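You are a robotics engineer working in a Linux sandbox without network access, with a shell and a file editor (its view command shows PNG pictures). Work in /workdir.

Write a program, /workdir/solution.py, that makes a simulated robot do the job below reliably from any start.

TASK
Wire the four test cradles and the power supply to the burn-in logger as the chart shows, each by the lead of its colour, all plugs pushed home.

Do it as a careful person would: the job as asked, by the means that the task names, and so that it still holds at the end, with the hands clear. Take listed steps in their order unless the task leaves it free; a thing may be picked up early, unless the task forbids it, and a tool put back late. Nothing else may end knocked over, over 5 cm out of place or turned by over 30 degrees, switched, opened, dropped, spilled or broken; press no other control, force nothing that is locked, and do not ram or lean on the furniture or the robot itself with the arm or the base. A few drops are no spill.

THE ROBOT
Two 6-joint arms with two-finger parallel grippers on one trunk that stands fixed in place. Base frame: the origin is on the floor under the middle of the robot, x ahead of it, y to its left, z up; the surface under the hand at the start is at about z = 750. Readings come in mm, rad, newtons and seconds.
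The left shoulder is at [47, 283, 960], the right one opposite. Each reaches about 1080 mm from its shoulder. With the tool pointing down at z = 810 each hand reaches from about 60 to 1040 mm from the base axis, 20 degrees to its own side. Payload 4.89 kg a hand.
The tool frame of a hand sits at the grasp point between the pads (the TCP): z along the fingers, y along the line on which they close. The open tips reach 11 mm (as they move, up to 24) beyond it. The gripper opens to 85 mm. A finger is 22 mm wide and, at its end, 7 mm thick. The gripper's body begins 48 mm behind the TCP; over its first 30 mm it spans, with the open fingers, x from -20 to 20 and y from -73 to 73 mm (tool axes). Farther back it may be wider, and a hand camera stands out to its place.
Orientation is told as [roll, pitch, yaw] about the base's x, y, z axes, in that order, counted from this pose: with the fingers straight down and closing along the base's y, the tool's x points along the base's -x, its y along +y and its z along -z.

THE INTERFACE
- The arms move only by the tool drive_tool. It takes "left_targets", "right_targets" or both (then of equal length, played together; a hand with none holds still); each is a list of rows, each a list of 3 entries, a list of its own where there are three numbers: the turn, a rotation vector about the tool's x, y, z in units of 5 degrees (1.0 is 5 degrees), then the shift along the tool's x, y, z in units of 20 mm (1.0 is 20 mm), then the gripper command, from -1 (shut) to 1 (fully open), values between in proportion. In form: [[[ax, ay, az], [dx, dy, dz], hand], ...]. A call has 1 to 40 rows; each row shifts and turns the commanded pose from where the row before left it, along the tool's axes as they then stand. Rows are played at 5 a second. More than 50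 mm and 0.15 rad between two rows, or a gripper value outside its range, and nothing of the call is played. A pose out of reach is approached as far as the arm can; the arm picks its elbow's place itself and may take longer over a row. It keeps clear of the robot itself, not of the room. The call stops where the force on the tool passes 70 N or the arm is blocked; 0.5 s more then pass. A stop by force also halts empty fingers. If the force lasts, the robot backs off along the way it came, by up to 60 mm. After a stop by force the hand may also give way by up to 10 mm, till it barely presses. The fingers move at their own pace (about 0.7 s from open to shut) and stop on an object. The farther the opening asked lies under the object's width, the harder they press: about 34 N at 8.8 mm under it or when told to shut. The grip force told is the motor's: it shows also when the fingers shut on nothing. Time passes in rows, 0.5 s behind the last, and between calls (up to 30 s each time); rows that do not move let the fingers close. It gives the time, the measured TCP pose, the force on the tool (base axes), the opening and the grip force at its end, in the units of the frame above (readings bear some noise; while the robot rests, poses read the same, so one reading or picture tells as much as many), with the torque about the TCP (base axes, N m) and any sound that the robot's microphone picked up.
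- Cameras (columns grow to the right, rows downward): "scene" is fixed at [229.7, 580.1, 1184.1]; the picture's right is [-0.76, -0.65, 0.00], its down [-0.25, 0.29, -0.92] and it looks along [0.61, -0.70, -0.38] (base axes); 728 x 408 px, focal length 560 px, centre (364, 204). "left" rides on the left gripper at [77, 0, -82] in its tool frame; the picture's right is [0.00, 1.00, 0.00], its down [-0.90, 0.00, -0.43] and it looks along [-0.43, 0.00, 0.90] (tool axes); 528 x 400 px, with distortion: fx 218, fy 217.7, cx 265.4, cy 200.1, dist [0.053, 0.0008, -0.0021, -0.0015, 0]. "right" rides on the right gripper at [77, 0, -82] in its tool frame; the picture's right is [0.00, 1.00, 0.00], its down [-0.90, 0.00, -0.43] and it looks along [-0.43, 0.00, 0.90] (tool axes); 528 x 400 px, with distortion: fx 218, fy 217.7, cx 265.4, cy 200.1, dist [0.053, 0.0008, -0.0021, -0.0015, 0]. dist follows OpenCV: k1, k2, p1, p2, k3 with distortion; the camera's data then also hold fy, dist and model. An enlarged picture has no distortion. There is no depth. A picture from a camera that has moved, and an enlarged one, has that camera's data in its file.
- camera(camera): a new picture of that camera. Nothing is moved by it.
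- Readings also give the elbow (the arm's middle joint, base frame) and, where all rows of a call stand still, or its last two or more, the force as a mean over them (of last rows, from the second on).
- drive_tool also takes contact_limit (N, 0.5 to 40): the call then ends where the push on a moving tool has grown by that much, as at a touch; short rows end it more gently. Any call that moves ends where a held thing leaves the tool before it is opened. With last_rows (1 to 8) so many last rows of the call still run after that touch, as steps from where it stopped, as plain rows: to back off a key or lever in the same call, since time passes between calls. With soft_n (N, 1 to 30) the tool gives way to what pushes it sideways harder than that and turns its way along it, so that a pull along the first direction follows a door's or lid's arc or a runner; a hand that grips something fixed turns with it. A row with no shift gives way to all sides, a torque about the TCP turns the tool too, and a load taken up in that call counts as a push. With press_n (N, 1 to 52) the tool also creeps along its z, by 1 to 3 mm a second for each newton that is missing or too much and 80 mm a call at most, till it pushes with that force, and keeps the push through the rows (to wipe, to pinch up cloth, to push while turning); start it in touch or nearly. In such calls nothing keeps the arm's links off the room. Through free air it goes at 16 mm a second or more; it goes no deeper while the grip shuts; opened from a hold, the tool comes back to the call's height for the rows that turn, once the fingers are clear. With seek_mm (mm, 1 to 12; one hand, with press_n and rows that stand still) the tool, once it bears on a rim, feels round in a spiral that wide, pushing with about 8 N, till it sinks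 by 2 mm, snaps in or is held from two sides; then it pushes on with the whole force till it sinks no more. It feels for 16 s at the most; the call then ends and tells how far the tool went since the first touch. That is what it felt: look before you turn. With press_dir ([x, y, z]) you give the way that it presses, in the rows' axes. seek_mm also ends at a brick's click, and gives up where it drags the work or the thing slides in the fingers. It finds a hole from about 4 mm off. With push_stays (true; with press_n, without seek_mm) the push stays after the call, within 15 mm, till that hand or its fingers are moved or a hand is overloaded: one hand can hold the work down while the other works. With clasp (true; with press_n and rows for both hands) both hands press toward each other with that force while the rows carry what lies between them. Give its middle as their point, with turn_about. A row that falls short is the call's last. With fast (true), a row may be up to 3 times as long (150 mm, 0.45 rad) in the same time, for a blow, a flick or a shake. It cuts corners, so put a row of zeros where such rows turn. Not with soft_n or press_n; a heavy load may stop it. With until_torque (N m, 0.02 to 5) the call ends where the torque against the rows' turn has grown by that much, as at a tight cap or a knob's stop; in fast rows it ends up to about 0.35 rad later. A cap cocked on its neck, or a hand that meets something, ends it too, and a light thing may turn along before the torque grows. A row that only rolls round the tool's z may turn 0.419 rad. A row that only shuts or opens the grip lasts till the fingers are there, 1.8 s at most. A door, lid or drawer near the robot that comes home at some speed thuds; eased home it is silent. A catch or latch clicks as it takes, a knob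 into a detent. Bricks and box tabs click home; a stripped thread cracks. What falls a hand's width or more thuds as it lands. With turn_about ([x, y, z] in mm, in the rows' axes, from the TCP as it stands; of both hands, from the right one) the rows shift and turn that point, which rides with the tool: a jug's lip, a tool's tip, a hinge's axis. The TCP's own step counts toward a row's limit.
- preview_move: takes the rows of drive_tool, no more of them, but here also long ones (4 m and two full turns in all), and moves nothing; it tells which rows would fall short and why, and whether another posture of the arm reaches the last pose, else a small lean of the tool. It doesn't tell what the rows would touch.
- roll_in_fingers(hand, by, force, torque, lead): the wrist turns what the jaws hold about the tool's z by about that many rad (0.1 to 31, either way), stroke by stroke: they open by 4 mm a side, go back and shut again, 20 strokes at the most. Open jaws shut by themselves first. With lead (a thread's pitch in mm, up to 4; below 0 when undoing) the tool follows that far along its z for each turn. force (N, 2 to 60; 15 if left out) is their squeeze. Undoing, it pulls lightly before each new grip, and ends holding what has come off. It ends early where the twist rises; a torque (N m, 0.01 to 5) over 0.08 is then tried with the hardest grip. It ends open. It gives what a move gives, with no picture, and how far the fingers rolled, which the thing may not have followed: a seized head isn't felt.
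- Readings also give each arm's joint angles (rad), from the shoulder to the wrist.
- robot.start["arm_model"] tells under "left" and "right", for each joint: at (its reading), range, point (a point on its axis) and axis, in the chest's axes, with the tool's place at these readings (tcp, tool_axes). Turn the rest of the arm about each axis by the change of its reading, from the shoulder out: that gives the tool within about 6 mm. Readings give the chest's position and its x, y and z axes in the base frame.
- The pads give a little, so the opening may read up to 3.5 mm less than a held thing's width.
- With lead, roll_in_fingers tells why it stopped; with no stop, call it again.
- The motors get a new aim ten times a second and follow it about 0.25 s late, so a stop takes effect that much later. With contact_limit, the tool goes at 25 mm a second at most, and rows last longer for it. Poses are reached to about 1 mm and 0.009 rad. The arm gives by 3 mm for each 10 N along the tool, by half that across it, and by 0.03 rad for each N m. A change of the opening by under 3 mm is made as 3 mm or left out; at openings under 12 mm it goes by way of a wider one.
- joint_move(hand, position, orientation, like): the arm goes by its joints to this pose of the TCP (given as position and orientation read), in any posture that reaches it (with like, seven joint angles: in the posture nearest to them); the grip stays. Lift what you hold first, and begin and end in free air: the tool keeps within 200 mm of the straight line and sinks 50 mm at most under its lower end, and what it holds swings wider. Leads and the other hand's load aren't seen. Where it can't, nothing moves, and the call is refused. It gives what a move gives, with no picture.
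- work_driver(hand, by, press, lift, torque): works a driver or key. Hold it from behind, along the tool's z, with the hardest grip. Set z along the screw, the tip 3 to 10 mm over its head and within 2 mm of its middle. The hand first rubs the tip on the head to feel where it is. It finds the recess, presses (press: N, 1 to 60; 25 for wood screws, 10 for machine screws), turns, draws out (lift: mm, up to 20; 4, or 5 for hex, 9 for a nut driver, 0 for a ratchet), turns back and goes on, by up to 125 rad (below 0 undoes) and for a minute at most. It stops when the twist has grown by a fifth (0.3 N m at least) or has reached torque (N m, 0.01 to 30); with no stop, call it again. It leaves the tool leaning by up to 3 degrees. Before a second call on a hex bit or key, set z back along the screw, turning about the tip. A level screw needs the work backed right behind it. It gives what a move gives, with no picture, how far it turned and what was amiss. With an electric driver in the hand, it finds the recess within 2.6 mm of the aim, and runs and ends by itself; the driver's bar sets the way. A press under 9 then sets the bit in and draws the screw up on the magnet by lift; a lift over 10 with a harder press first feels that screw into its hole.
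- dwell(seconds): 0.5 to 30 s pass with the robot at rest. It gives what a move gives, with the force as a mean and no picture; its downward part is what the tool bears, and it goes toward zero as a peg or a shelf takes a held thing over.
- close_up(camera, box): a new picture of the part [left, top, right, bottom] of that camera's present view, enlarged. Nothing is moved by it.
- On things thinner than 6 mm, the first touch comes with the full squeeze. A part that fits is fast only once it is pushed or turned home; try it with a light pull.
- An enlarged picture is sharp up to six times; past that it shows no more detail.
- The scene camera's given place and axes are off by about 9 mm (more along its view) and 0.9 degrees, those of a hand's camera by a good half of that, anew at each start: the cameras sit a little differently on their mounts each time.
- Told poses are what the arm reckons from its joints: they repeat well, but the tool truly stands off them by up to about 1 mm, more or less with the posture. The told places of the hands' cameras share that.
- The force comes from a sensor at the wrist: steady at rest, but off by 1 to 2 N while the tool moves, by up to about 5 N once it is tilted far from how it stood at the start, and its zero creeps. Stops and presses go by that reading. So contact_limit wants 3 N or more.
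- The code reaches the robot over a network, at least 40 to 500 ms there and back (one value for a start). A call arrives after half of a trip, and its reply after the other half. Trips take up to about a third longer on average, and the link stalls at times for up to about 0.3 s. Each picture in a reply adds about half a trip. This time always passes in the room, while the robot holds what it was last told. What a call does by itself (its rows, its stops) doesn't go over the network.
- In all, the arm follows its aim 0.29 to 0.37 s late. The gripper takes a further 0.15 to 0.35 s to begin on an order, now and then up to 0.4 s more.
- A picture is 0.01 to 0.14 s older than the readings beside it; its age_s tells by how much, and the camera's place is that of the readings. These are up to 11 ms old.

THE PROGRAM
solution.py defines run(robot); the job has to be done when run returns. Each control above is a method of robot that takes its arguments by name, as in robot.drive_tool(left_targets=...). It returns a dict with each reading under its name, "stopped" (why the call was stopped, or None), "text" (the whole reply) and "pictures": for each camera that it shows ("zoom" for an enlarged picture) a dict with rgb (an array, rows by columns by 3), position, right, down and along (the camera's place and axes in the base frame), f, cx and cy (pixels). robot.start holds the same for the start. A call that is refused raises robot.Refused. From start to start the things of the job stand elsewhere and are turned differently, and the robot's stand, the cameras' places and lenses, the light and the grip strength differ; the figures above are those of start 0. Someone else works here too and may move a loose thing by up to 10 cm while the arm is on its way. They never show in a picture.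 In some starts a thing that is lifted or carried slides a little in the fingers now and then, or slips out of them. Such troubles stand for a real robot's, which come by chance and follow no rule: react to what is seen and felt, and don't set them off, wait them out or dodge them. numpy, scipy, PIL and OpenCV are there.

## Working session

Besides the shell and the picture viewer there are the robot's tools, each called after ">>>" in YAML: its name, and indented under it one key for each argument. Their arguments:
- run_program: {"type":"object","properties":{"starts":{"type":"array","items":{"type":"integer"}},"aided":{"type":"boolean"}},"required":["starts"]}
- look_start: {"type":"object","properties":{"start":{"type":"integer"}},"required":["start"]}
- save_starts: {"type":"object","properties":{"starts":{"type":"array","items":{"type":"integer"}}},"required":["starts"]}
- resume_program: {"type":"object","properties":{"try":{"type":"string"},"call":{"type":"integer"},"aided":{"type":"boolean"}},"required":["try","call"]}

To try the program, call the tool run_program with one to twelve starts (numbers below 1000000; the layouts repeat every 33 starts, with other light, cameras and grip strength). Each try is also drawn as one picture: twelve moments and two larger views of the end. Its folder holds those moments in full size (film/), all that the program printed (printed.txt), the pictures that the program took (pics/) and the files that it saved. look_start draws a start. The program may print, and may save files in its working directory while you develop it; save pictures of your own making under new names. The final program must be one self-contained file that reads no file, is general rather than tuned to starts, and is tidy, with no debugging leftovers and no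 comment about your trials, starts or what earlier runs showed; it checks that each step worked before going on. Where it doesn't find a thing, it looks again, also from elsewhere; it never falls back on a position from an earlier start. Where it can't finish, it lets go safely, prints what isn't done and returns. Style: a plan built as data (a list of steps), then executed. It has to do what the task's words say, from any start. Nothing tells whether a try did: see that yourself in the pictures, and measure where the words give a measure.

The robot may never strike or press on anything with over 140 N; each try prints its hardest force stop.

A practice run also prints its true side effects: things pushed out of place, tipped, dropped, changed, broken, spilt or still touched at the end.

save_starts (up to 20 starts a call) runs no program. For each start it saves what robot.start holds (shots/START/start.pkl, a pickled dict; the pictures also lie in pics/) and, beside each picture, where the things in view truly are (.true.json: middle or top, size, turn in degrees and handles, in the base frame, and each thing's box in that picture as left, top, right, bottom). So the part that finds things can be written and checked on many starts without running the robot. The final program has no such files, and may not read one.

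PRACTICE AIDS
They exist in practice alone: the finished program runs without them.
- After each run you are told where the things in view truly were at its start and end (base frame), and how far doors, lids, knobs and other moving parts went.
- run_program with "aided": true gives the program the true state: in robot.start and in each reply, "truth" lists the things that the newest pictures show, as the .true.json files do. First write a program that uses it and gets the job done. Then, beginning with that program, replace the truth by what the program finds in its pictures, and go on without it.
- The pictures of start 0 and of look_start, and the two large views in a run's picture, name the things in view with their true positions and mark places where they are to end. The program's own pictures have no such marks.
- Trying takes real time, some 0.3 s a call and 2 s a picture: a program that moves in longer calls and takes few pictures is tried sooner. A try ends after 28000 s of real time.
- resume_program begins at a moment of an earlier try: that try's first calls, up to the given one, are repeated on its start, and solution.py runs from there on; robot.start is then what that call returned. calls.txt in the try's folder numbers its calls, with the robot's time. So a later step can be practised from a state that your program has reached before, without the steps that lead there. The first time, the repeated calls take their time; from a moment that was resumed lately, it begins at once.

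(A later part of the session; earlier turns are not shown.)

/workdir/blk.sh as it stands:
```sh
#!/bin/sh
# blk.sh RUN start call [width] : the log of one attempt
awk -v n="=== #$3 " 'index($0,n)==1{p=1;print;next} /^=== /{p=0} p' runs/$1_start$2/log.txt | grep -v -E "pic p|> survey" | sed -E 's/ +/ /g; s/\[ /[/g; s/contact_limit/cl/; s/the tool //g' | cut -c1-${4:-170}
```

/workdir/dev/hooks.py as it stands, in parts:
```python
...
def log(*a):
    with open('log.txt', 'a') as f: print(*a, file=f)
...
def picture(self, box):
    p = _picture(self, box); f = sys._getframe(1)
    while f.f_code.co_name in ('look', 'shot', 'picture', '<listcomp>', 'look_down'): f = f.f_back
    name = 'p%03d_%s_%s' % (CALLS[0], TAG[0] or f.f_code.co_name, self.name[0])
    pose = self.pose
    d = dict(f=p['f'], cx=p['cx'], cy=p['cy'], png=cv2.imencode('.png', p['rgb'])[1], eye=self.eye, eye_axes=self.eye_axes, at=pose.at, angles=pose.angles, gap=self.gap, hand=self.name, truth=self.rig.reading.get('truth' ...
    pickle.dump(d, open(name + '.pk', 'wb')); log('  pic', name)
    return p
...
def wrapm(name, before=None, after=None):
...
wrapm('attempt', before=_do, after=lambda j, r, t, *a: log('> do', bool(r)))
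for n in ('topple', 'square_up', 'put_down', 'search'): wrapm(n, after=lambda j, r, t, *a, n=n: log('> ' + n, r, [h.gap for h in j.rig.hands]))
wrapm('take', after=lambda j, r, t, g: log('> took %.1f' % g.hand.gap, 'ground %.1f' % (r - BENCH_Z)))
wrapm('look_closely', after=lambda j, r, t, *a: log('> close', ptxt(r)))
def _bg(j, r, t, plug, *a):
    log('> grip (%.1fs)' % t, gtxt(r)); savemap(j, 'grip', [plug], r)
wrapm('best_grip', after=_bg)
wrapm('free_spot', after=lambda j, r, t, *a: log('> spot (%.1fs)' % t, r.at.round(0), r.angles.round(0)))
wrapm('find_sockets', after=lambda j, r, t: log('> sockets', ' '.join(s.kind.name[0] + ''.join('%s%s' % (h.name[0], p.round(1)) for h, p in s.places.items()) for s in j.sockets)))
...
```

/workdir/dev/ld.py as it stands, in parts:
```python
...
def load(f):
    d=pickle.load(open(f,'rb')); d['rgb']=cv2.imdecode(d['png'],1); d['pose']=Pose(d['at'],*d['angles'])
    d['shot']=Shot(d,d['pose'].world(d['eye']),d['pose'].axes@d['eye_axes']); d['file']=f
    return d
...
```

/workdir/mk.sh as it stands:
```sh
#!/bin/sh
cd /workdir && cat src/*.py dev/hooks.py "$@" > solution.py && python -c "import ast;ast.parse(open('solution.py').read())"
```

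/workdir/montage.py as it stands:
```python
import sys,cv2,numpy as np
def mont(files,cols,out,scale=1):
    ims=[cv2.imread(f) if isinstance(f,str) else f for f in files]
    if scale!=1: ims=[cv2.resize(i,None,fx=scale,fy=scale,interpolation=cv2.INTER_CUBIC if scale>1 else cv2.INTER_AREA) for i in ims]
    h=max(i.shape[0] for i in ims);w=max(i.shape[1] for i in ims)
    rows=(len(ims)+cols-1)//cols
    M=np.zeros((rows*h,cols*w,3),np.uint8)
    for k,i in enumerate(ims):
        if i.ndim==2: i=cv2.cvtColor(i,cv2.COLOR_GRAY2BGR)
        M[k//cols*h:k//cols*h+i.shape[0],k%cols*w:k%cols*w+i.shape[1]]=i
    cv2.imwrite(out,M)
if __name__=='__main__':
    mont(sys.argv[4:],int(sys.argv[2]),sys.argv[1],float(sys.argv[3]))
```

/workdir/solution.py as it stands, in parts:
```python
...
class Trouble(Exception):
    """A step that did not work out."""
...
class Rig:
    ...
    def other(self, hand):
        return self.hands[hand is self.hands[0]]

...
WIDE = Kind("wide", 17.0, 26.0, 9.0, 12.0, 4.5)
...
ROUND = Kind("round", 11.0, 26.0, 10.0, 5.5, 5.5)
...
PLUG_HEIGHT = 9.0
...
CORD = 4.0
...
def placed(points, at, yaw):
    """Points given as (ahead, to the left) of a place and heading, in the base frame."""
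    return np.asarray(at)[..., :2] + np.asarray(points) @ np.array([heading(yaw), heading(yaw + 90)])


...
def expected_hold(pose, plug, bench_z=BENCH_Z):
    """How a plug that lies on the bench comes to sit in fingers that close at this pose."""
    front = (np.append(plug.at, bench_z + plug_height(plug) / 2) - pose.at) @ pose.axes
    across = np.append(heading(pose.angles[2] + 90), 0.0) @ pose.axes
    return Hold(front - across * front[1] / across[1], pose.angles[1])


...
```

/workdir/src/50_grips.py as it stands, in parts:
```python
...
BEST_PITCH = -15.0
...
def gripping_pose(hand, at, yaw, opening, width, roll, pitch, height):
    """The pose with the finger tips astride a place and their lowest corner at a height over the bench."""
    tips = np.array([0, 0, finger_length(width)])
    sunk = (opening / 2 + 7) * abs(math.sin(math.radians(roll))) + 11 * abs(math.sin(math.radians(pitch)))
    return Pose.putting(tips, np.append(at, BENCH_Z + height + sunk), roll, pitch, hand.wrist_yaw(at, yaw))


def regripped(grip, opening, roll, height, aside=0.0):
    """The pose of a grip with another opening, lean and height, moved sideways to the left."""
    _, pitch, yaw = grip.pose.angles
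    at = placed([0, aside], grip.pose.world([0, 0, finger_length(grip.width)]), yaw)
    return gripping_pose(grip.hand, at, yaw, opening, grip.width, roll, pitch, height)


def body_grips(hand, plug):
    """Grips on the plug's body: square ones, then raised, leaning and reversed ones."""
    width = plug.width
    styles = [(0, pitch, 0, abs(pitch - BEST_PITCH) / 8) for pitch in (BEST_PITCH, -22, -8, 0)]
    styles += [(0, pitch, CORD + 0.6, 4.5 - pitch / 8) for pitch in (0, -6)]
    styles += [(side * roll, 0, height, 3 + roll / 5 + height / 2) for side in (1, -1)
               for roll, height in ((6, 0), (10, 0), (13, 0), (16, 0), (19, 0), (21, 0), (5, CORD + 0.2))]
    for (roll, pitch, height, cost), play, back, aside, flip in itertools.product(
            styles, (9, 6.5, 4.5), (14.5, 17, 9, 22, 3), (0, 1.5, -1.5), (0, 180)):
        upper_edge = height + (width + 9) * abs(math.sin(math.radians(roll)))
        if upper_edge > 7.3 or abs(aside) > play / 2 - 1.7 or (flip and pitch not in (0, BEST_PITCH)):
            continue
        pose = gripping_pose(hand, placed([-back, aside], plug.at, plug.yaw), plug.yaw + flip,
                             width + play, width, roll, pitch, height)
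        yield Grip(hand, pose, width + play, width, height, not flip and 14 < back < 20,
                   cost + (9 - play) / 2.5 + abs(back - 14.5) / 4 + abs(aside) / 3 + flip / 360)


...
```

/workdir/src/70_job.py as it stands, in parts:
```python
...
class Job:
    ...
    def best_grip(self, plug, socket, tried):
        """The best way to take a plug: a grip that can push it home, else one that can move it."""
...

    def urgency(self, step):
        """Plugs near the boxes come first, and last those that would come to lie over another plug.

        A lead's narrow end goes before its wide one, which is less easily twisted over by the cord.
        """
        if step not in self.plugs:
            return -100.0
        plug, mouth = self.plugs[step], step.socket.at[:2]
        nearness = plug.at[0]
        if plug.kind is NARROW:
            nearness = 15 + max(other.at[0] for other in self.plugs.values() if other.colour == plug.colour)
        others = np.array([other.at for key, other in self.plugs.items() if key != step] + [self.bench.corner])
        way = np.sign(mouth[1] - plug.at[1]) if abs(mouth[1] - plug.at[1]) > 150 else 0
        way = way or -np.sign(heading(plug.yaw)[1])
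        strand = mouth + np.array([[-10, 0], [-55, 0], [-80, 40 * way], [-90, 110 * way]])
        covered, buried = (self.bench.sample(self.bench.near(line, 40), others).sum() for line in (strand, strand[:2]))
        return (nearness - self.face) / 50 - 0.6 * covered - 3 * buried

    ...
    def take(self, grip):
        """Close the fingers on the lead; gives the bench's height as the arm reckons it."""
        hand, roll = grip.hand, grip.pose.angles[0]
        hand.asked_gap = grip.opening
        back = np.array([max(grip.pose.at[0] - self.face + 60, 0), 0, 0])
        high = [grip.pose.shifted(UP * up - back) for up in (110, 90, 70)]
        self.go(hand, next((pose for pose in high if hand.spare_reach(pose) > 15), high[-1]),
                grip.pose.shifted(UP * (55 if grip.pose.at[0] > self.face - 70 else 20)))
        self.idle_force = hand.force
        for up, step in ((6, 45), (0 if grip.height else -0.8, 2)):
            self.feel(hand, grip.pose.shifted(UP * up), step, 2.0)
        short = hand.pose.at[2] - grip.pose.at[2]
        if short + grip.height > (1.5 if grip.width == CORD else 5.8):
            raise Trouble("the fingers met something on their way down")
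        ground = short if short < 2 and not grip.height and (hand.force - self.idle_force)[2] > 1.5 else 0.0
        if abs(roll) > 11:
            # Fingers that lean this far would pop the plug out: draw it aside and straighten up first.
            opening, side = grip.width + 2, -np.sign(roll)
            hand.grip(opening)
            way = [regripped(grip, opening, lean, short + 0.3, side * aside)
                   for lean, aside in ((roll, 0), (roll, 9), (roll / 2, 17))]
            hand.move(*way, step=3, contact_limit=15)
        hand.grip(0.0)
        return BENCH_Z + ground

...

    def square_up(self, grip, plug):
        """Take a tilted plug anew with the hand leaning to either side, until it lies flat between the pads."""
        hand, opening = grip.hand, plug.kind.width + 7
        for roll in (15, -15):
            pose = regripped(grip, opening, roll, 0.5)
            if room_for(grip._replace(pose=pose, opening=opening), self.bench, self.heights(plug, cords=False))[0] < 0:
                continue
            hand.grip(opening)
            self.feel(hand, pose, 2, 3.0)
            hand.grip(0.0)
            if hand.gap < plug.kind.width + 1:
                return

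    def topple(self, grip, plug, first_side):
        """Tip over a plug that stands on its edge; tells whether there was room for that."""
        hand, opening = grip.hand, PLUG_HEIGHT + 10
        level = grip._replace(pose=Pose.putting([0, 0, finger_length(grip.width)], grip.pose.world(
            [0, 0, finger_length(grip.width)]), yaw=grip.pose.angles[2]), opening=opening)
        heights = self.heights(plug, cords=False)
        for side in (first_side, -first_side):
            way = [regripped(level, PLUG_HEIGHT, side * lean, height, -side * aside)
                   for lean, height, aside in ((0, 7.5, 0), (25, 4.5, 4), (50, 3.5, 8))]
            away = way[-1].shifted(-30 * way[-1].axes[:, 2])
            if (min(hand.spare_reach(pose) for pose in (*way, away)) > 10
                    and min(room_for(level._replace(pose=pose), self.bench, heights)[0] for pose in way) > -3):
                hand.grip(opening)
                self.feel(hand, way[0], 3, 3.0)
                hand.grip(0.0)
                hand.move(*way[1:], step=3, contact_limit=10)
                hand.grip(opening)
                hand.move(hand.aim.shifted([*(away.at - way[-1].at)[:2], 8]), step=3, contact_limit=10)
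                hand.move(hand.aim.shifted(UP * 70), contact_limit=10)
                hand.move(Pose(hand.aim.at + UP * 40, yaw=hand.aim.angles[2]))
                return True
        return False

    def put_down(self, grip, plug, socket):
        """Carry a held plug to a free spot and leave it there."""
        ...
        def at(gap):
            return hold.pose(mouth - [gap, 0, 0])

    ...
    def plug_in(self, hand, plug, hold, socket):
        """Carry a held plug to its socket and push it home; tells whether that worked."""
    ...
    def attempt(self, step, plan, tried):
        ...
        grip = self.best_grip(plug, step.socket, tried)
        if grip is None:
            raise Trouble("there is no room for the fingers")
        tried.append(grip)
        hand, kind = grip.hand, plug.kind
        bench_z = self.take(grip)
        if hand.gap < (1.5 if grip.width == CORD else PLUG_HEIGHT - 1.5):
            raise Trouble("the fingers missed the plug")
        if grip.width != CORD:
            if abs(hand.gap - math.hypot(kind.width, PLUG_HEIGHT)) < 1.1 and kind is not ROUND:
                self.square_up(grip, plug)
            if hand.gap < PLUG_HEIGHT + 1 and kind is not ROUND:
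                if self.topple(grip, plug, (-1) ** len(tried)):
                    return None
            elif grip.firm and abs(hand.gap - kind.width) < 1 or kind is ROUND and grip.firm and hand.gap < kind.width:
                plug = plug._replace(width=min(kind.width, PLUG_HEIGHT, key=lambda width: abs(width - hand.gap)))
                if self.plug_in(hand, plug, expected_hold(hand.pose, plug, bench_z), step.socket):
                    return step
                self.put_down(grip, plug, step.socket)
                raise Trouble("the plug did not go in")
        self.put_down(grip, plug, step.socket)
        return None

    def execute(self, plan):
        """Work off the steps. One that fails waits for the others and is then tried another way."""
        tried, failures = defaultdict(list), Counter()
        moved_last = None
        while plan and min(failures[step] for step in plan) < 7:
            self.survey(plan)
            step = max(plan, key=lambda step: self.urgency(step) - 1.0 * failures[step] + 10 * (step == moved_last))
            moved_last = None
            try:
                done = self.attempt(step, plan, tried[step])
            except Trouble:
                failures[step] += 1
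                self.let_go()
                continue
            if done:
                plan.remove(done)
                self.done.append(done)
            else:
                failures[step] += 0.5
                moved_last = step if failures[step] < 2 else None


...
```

```bash
cd /workdir; python - <<'E'
import json,glob,re
import numpy as np
f=glob.glob('shots/0/pics/*.true.json')[0]
d=json.load(open(f)); print(type(d), (d[:2] if isinstance(d,list) else list(d.items())[:2]))
E
cat dev/ld.py | head -30; ls dev
```

```text
<class 'dict'> [('time_s', 0.0), ('things', [{'name': 'black lead', 'centre': [814.0, 78.0, 752.0], 'corners': [[819.0, -123.0, 754.0], [819.0, -123.0, 754.0], [810.0, 279.0, 754.0], [810.0, 279.0, 754.0]], 'top_z': 754.0, 'box': [183, 237, 373, 338]}, {'name': 'round black plug', 'centre': [809.0, 299.0, 754.0], 'size': [11.0, 9.0, 46.0], 'yaw': 1.0, 'tilt': 90, 'foot_top_z': [750.0, 759.0], 'box': [151, 335, 184, 355]}, {'name': 'round black plug', 'centre': [820.0, -144.0, 754.0], 'size': [11.0, 9.0, 46.0], 'yaw': -179.0, 'tilt': 90, 'foot_top_z': [750.0, 759.0], 'box': [371, 229, 388, 239]}, {'name': 'red lead', 'centre': [782.0, 10.0, 752.0], 'corners': [[782.0, -191.0, 754.0], [782.0, -191.0, 754.0], [781.0, 211.0, 754.0], [781.0, 211.0, 754.0]], 'top_z': 754.0, 'box': [239, 230, 412, 324]}, {'name': 'narrow red plug', 'centre': [781.0, 230.0, 754.0], 'size': [13.0, 9.0, 42.0], 'yaw': 0.0, 'tilt': 90, 'foot_top_z': [750.0, 759.0], 'box': [211, 321, 240, 338]}, {'name': 'wide red plug', 'centre': [782.0, -211.0, 754.0], 'size': [17.0, 9.0, 45.0], 'yaw': -180.0, 'tilt': 90, 'foot_top_z': [750.0, 759.0], 'box': [411, 222, 427, 233]}, {'name': 'blue lead', 'centre': [731.0, 3.0, 752.0], 'corners': [[726.0, -198.0, 754.0], [736.0, 204.0, 754.0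], [736.0, 204.0, 754.0], [726.0, -198.0, 754.0]], 'top_z': 754.0, 'box': [265, 237, 439, 334]}, {'name': 'narrow blue plug', 'centre': [736.0, 223.0, 754.0], 'size': [13.0, 9.0, 42.0], 'yaw': -1.0, 'tilt': 90, 'foot_top_z': [750.0, 759.0], 'box': [236, 331, 265, 349]}, {'name': 'wide blue plug', 'centre': [725.0, -219.0, 754.0], 'size': [17.0, 9.0, 45.0], 'yaw': 179.0, 'tilt': 90, 'foot_top_z': [750.0, 759.0], 'box': [437, 229, 455, 240]}, {'name': 'yellow lead', 'centre': [699.0, -151.0, 752.0], 'corners': [[687.0, -352.0, 754.0], [710.0, 49.0, 754.0], [710.0, 49.0, 754.0], [687.0, -352.0, 754.0]], 'top_z': 754.0, 'box': [356, 218, 499, 294]}, {'name': 'wide yellow plug', 'centre': [712.0, 70.0, 754.0], 'size': [17.0, 9.0, 45.0], 'yaw': -3.0, 'tilt': 90, 'foot_top_z': [750.0, 759.0], 'box': [331, 292, 357, 308]}, {'name': 'narrow yellow plug', 'centre': [686.0, -371.0, 754.0], 'size': [13.0, 9.0, 42.0], 'yaw': 177.0, 'tilt': 90, 'foot_top_z': [750.0, 759.0], 'box': [498, 211, 511, 220]}, {'name': 'white lead', 'centre': [632.0, -48.0, 752.0], 'corners': [[636.0, -249.0, 754.0], [636.0, -249.0, 754.0], [630.0, 153.0, 754.0], [630.0, 153.0, 754.0]], 'top_z': 754.0, 'box': [350, 242, 498, 347]}, {'name': 'wide white plug', 'centre': [629.0, 174.0, 754.0], 'size': [17.0, 9.0, 45.0], 'yaw': 1.0, 'tilt': 90, 'foot_top_z': [750.0, 759.0], 'box': [322, 345, 351, 367]}, {'name': 'narrow white plug', 'centre': [636.0, -268.0, 754.0], 'size': [13.0, 9.0, 42.0], 'yaw': -179.0, 'tilt': 90, 'foot_top_z': [750.0, 759.0], 'box': [496, 234, 510, 244]}, {'name': 'scroll wheel', 'centre': [920.0, -255.0, 830.0], 'moves': 'turns', 'axis': [0.0, -1.0, 0.0], 'pivot': [920.0, -255.0, 830.0], 'now': -0.0, 'shut_open': [0.0, 360.0], 'box': [373, 165, 381, 171]}])]
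import glob,pickle,sys,os
sys.path.insert(0,'/workdir')
exec(''.join(open(f).read() for f in sorted(glob.glob('/workdir/src/*.py'))))
from montage import mont
np.set_printoptions(precision=2, suppress=True, linewidth=170)
def load(f):
    d=pickle.load(open(f,'rb')); d['rgb']=cv2.imdecode(d['png'],1); d['pose']=Pose(d['at'],*d['angles'])
    d['shot']=Shot(d,d['pose'].world(d['eye']),d['pose'].axes@d['eye_axes']); d['file']=f
    return d
def bgr(im,text=None):
    im=np.clip(im,0,255).astype('u1'); im=np.ascontiguousarray(im[...,::-1]) if im.ndim==3 else cv2.cvtColor(im,cv2.COLOR_GRAY2BGR)
    if text: cv2.putText(im,str(text),(4,14),0,0.5,(0,255,0),1)
    return im
SHOW={'red':(255,0,0),'yellow':(255,255,0),'blue':(0,80,255),'white':(255,255,255),'black':(0,255,0),'blend':(160,0,160)}
def showmap(b,plugs=(),text=None):
    im=sum(b.likeness[c][...,None]*SHOW[c] for c in SHOW)+b.top[...,None]*np.array([35,35,35.])
    im=bgr(im,text)
    for p in plugs:
        k=p.kind; P=placed([[0,k.width/2],[-k.length,k.width/2],[-k.length,-k.width/2],[0,-k.width/2],[k.shell+4,0]],p.at,p.yaw)-b.corner
        cv2.polylines(im,[np.round(P[:,::-1]*16).astype('i4')],True,(255,0,255),1,cv2.LINE_AA,4)
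    return im
def truth_front(t):
    k={'wide':WIDE,'narrow':NARROW,'round':ROUND}[t['name'].split()[0]]; yaw=t['yaw']+90
    tot=k.shell+k.length+10
    return k,np.array(t['centre'][:2])+heading(yaw)*(tot/2-k.shell),wrap(yaw)
base.py
c1.py
c2.py
c3.py
c4.py
c5.pkl
c5.py
c6.py
c7.py
d1.py
e1.py
e2.py
e3.py
e4.py
e5.py
e6.py
e7.py
e8.py
f1.py
f2.py
fcal.pkl
g1.py
g2.py
h1.py
h2.py
hooks.py
l1.py
ld.py
s1.py
s2.py
s3.py
s4.py
s5.py
s6.py
t1.py
t2.py
v1.py
vf.py
```

```bash
cd /workdir; python - <<'E'
import json,glob,re
import numpy as np
for s in range(33):
    T={}
    for f in glob.glob('shots/%d/pics/*.true.json'%s):
        for t in json.load(open(f))['things']:
            T[(t['name'],round(t['centre'][1]/50) if 'round' in t['name'] else 0)]=t
    face=[t['centre'][0] for k,t in T.items() if 'scroll' in k[0]]
    face=round((face[0]-65)/5)*5 if face else None
    pl={}
    for k,t in T.items():
        if k[0].endswith('plug'): pl.setdefault(k[0].split()[1],[]).append((k[0][0],t['centre'][0]))
    if face is None: face=905 if max(x for v in pl.values() for _,x in v)>850 else 855
    print(s,face,'  '.join('%s:%s'%(c[:3],'/'.join('%s%d'%(k,face-x) for k,x in v)) for c,v in pl.items() if min(face-x for _,x in v)<40))
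E
```

```text
0 855 bla:r46/r35
1 855 bla:r24/r57  blu:n37/w128
2 855 red:n37/w51
3 855 yel:w33/n99
4 855 bla:r48/r35  red:n79/w34
5 855 yel:w33/n139
6 855 bla:r44/r35
7 855 bla:r27/r23  red:n39/w79
8 905 bla:r27/r34
9 855 yel:w150/n30
10 905 bla:r23/r21  red:n36/w60
11 905 bla:r45/r27  red:n11/w42
12 855 bla:r52/r35
13 855 bla:r37/r51
14 855 bla:r36/r36
15 905 bla:r26/r28  red:n34/w57
16 905 bla:r32/r53
17 855 bla:r38/r66  red:n27/w61
18 855 bla:r76/r38
19 855 bla:r27/r32
20 855 bla:r80/r21
21 905 red:n31/w101
22 855 red:n35/w38
23 855 
24 855 bla:r50/r31  red:n37/w56
25 855 bla:r35/r56
26 855 bla:r56/r28  red:n35/w75  blu:n35/w37
27 855 yel:w32/n45
28 855 bla:r58/r30  red:n35/w76
29 855 bla:r42/r25
30 855 bla:r40/r34
31 855 bla:r38/r47
32 855 red:n39/w23  blu:n27/w69
```

```bash
cd /workdir; ./blk.sh 014 43 54; ./blk.sh 014 43 75 | head -12;  ./blk.sh 014 36 25 | tail -22; python dev/vf.py 014 4 43:54 43:75 65:43 44:25
```

```text
=== #54 t=83 real=98 step blue wide y=-139
> grip (0.2s) right FIRM w17 open26.0 [852.6 -279.8 776.2] [6. 0. -95.] h0 cost 4.2
 #55 88.3 l 11 [430.6, 340.3, 1039.6] [-0.3 -0.1 0.1] F [-0.1, 0.6, 0.2] gap 85.3 0.0 
 #56 90.0 r 5 [907.0, -277.8, 898.7] [-0.1 0. 0. ] F [0.3, 0.1, 0.6] gap 85.3 0.0 
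> close w-blue(854,-295,-96|0.90)
> grip (0.2s) right FIRM w17 open26.0 [853.5 -280.4 776.2] [6. 0. -96.] h0 cost 4.2
 #58 94.3 r 15 [854.1, -280.8, 831.2] [6. 0. -96.2] F [0.6, 0.5, 0.5] gap 25.9 0.1 
 #59 97.0 r 2 [853.9, -280.6, 782.7] [6. 0. -96.7] F [0.0, 0.8, 0.7] gap 25.9 0.1 {'cl': 6.0} 
 #60 98.5 r 4 [854.2, -280.7, 775.8] [6.1 0. -96.7] F [0.6, 0.6, 0.2] gap 25.9 0.1 {'cl': 6.0} 
 #61 100.0 r 2 [854.2, -280.7, 775.8] [6.1 0. -96.7] F [0.4, 0.5, 0.3] gap 18.9 25.9 
> took 18.9 ground 0.0
 #62 101.6 r 2 [854.2, -280.7, 775.8] [6.1 0. -96.7] F [0.7, 0.6, 0.2] gap 23.5 0.0 
 #63 102.9 r 3 [849.2, -280.2, 778.9] [14.9 0.1 -96.3] F [0.7, -0.2, 0.5] gap 23.5 0.1 {'cl': 6.0} 
 #64 104.6 r 2 [849.2, -279.7, 781.5] [15. 0.2 -96.2] F [-2.3, 0.6, 5.1] gap 0.0 16.0 
> square_up None [85.3, 0.0]
 #65 106.6 r 2 [849.1, -279.7, 781.6] [14.9 0.1 -96.3] F [-0.8, 0.6, 0.5] gap 18.9 0.1 
 #66 107.9 r 3 [856.3, -280.7, 782.9] [0. -0.2 -96.2] F [-1.6, 0.7, 3.5] gap 18.9 0.0 {'cl': 6.0} 
 #67 109.4 r 2 [856.3, -280.8, 782.6] [0. -0.2 -96.7] F [0.0, -0.1, 2.0] gap 0.0 21.1 
 #68 112.9 r 10 [830.1, -277.6, 777.2] [50. -0.3 -96.6] F [-0.2, 0.3, 0.4] gap 0.0 21.1 {'cl': 10} 
 #69 114.6 r 2 [830.1, -277.6, 777.6] [50. -0.2 -96.6] F [0.5, -0.2, 2.4] gap 18.9 0.0 
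 #70 117.1 r 9 [807.0, -274.6, 784.7] [50. -0.3 -96.6] F [0.3, 0.2, 0.4] gap 18.9 0.0 {'cl': 10} 
 #71 120.6 r 2 [806.5, -274.8, 854.8] [50. -0.3 -96.6] F [-0.3, 0.7, 0.9] gap 18.9 0.0 {'cl': 10} 
 #72 122.7 r 7 [806.2, -274.8, 894.1] [0.2 0.3 -96.8] F [0.1, 0.2, -0.1] gap 18.9 0.0 
> topple True [85.3, 18.9]
> do False
 #73 126.0 l 13 [807.6, 89.3, 1028.5] [-0.2 0. 0.1] F [-0.3, 0.5, -0.4] gap 85.3 0.0 
 #73 126.0 r 13 [806.7, -337.1, 1042.8] [0. -0.1 0.1] F [-0.1, 0.3, 0.3] gap 85.3 0.1 
=== #75 t=126 real=154 step blue wide y=-139
> grip (0.2s) right FIRM w17 open26.0 [858.7 -279.8 780.1] [5. 0. -90.] h4 cost 6.6
 #76 131.3 l 11 [430.5, 340.0, 1039.9] [0. 0. 0.] F [-0.3, -0.2, -0.5] gap 85.3 0.0 
 #77 133.0 r 5 [914.8, -277.0, 897.1] [-0.1 0.1 -0.1] F [-0.1, 0.1, 0.4] gap 85.3 0.1 
> close w-blue(864,-295,-90|0.94)
> grip (0.2s) right FIRM w17 open23.5 [859.9 -280.7 780. ] [5. 0. -90.] h4 cost 7.6
 #79 137.1 r 14 [859.2, -280.6, 835.0] [4.9 0.2 -89.3] F [0.5, 0.3, 0.2] gap 23.2 0.0 
 #80 139.8 r 2 [859.6, -280.7, 786.1] [5. 0.2 -89.2] F [-0.3, -0.1, 0.3] gap 23.2 0.0 {'cl': 6.0} 
 #81 141.3 r 4 [859.3, -280.7, 779.2] [5.1 -0.1 -89.6] F [0.2, 0.3, 0.9] gap 23.2 0.1 {'cl': 6.0} 
 #82 142.8 r 2 [859.5, -280.5, 782.2] [5.2 -0.1 -89.8] F [-2.0, -0.1, 6.5] gap 0.0 19.4 
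> took 0.0 ground 0.0
!!! do: the fingers missed the plug
 #31 42.4 l 4 [746.4, 154.1, 775.8] [0.2 -15.1 105.5] F [-0.7, -0.4, 0.1] gap 21.6 0.0 {'cl': 6.0} 
 #32 43.9 l 2 [746.4, 154.1, 775.8] [0. -14.6 105.5] F [0.0, -0.7, 0.1] gap 12.8 34.4 
> took 12.8 ground 0.0
 #33 47.0 l 2 [746.9, 154.0, 832.0] [0. -14.6 105.5] F [-1.0, -0.4, -0.5] gap 12.8 34.8 {'cl': 6.0} 
 #34 50.8 l 15 [774.0, 208.5, 829.4] [-0.1 -14.6 0.2] F [0.1, -0.8, 0.7] gap 13.3 34.6 {'cl': 6.0} 
 #35 52.8 l 1 [803.9, 208.6, 816.2] [0. -14.7 0.2] F [0.0, -0.5, 0.4] gap 13.3 35.4 {'cl': 6.0} 
 #36 54.2 l 1 [820.1, 209.0, 812.2] [0. -14.7 0.2] F [0.0, -0.5, 0.1] gap 13.3 35.6 {'cl': 6.0} 
> push [-13.88 0. 25.63] -14.6
 #37 55.6 l 3 [824.8, 208.5, 811.8] [0. -14.7 -0.3] F [-0.2, -0.5, 0.0] gap 13.3 34.7 
 #38 56.9 l 9 [825.9, 208.5, 812.9] [0. -14.8 -0.3] F [0.3, -0.4, 1.9] gap 13.3 35.1 {'cl': 15} stopped in row 3 (left hand): the force on changed by as much as w 
 #39 58.0 l 2 [820.3, 208.9, 811.9] [0. -14.7 -0.3] F [0.8, -0.7, 0.2] gap 13.3 34.8 
> hold [-13.9 0. 25.6] -14.6 -> [-13.8 0. 25.9] -14.6
 #41 60.0 l 3 [824.5, 208.5, 810.7] [0.2 -14.4 0.1] F [-0.4, -0.6, -0.3] gap 13.3 34.9 
 #42 62.8 l 9 [834.0, 208.6, 812.8] [0.2 -14.2 -0.2] F [-2.2, 0.1, 2.3] gap 13.3 34.6 {'cl': 20} stopped in row 9 (left hand): the force on changed by as much as w ['hear
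> pushed True front at [0. 0.1 0.9]
 #43 63.8 l 1 [834.0, 208.6, 812.7] [0.2 -14.3 -0.1] F [-0.9, -0.2, 2.3] gap 13.3 34.8 
 #44 65.3 l 2 [834.4, 208.8, 811.3] [0.2 -14.3 -0.1] F [0.1, -0.3, 0.5] gap 18.9 0.1 
 #45 67.1 l 1 [834.0, 208.9, 836.6] [0.2 -14.3 -0.1] F [0.2, -0.7, 0.0] gap 18.9 0.1 {'cl': 8} 
 #46 68.5 l 2 [793.7, 208.7, 905.9] [0.2 -14.6 -0.1] F [0.6, -0.3, 0.5] gap 18.9 0.0 
> do True
 #47 71.7 l 8 [756.5, 188.0, 1033.9] [0. -0.1 -0.1] F [-0.4, 0.4, -0.1] gap 85.2 0.2 
 #47 71.7 r 8 [750.6, -241.5, 1046.7] [-0.1 -0.3 0. ] F [-0.6, 0.3, 0.3] gap 85.2 0.1 
```

View /workdir/v/a.png

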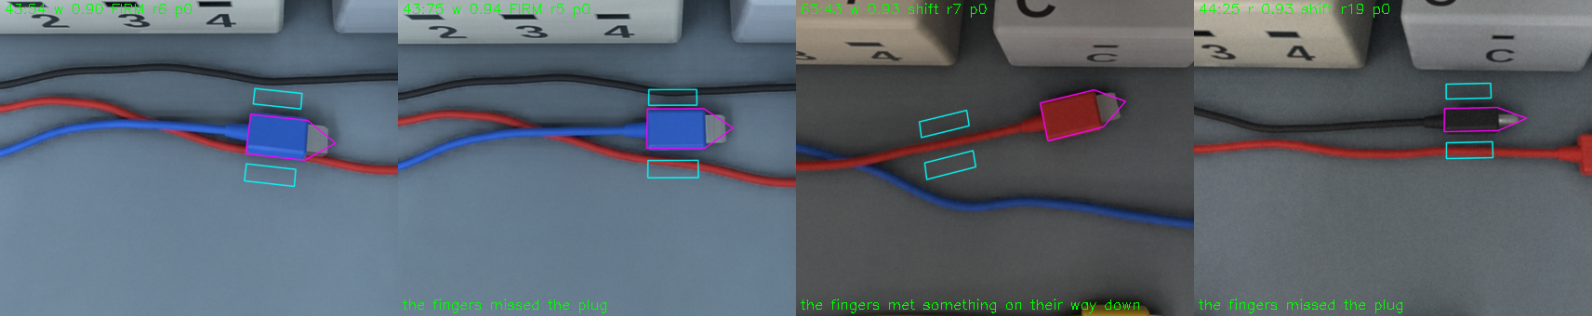

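```bash
cd /workdir; python - <<'E'
p='src/50_grips.py'; s=open(p).read()
old=s[s.index("    styles += [(side * roll, 0, height"):s.index("        pose = gripping_pose(hand, placed([-back, aside]")]
new='''    styles += [(side * roll, 0, 0, cost) for side in (1, -1)
               for roll, cost in ((6, 4.2), (10, 5), (13, 5.6), (15, 6), (17, 8), (19, 11))]
    for (roll, pitch, height, cost), play, back, aside, flip in itertools.product(
            styles, (9, 6.5, 4.5), (14.5, 17, 9, 22, 3), (0, 1.5, -1.5), (0, 180)):
        upper_tip = (width + play + 7) * abs(math.sin(math.radians(roll)))
        if upper_tip > 7.5 or abs(aside) > play / 2 - 1.7 or (flip and pitch not in (0, BEST_PITCH)):
            continue
'''
s=s.replace(old,new); open(p,'w').write(s)

p='src/70_job.py'; s=open(p).read()
s=s.replace("(0 if grip.height else -0.8, 2)):","(0 if grip.height else -0.8 - abs(roll) / 15, 2)):")
s=s.replace("""            way = [regripped(grip, opening, lean, short + 0.3, side * aside)
                   for lean, aside in ((roll, 0), (roll, 9), (roll / 2, 17))]
""","""            way = [regripped(grip, opening, lean, short, side * aside) for lean, aside in ((roll, 0), (roll / 2, 17))]
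""")
old=s[s.index("    def urgency"):s.index("        others = np.array([other.at for key")]
new='''    def urgency(self, step, tried):
        """Leads near the boxes and easy grips come first, and last what would come to lie over another plug.

        A lead's narrow end goes before its wide one, which is less easily twisted over by the cord.
        """
        if step not in self.plugs:
            return -100.0
        plug, mouth = self.plugs[step], step.socket.at[:2]
        ends = [other for other in self.plugs.values() if other.colour == plug.colour]
        distance = self.face - max(end.at[0] for end in ends)
        grip = self.best_grip(plug, step.socket, tried)
        effort = (grip.cost if grip else 40) + 10 * (plug.kind is WIDE and len(ends) > 1)
'''
s=s.replace(old,new)
s=s.replace("return (nearness - self.face) / 50 - 0.6 * covered - 3 * buried","return -distance / 50 - effort / 8 - 0.6 * covered - 3 * buried")
s=s.replace("self.urgency(step) - 1.0 * failures[step]","self.urgency(step, tried[step]) - failures[step]")
# drop square_up
old=s[s.index("    def square_up"):s.index("    def topple")]
s=s.replace(old,"")
old=s[s.index("        if grip.width != CORD:\n            if abs(hand.gap - math.hypot"):s.index("        self.put_down(grip, plug, step.socket)\n        return None")]
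new='''        on_edge = grip.width != CORD and hand.gap < PLUG_HEIGHT + 1
        if on_edge and kind is not ROUND:
            if self.topple(grip, plug, (-1) ** len(tried)):
                return None
        elif grip.firm and (on_edge or abs(hand.gap - kind.width) < 1):
            plug = plug._replace(width=PLUG_HEIGHT if on_edge else kind.width)
            if self.plug_in(hand, plug, expected_hold(hand.pose, plug, bench_z), step.socket):
                return step
            self.put_down(grip, plug, step.socket)
            raise Trouble("the plug did not go in")
'''
s=s.replace(old,new)
open(p,'w').write(s)

p='dev/hooks.py'; s=open(p).read()
s=s.replace("('topple', 'square_up', 'put_down', 'search')","('topple', 'put_down', 'search')")
s=s.replace("""def _bg(j, r, t, plug, *a):
    log(""","""def _bg(j, r, t, plug, *a):
    if sys._getframe(2).f_code.co_name == 'urgency': return
    log(""")
s=s.replace("wrapm('free_spot', after=","""def _tilt(j, grip, plug, socket):
    h = grip.hand
    if grip.width != CORD and abs(h.gap - plug.kind.width) > 1:
        hold = expected_hold(h.pose, plug); EXTRA.update(hold=(hold.front, hold.pitch)); TAG[0] = 'tilted'; h.picture([198, 190, 330, 290]); TAG[0] = ''
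wrapm('free_spot', before=_tilt, after=""")
open(p,'w').write(s)
E
./mk.sh; python -m pyflakes solution.py 2>&1 | head
```

```text
python3.13: No module named pyflakes
```

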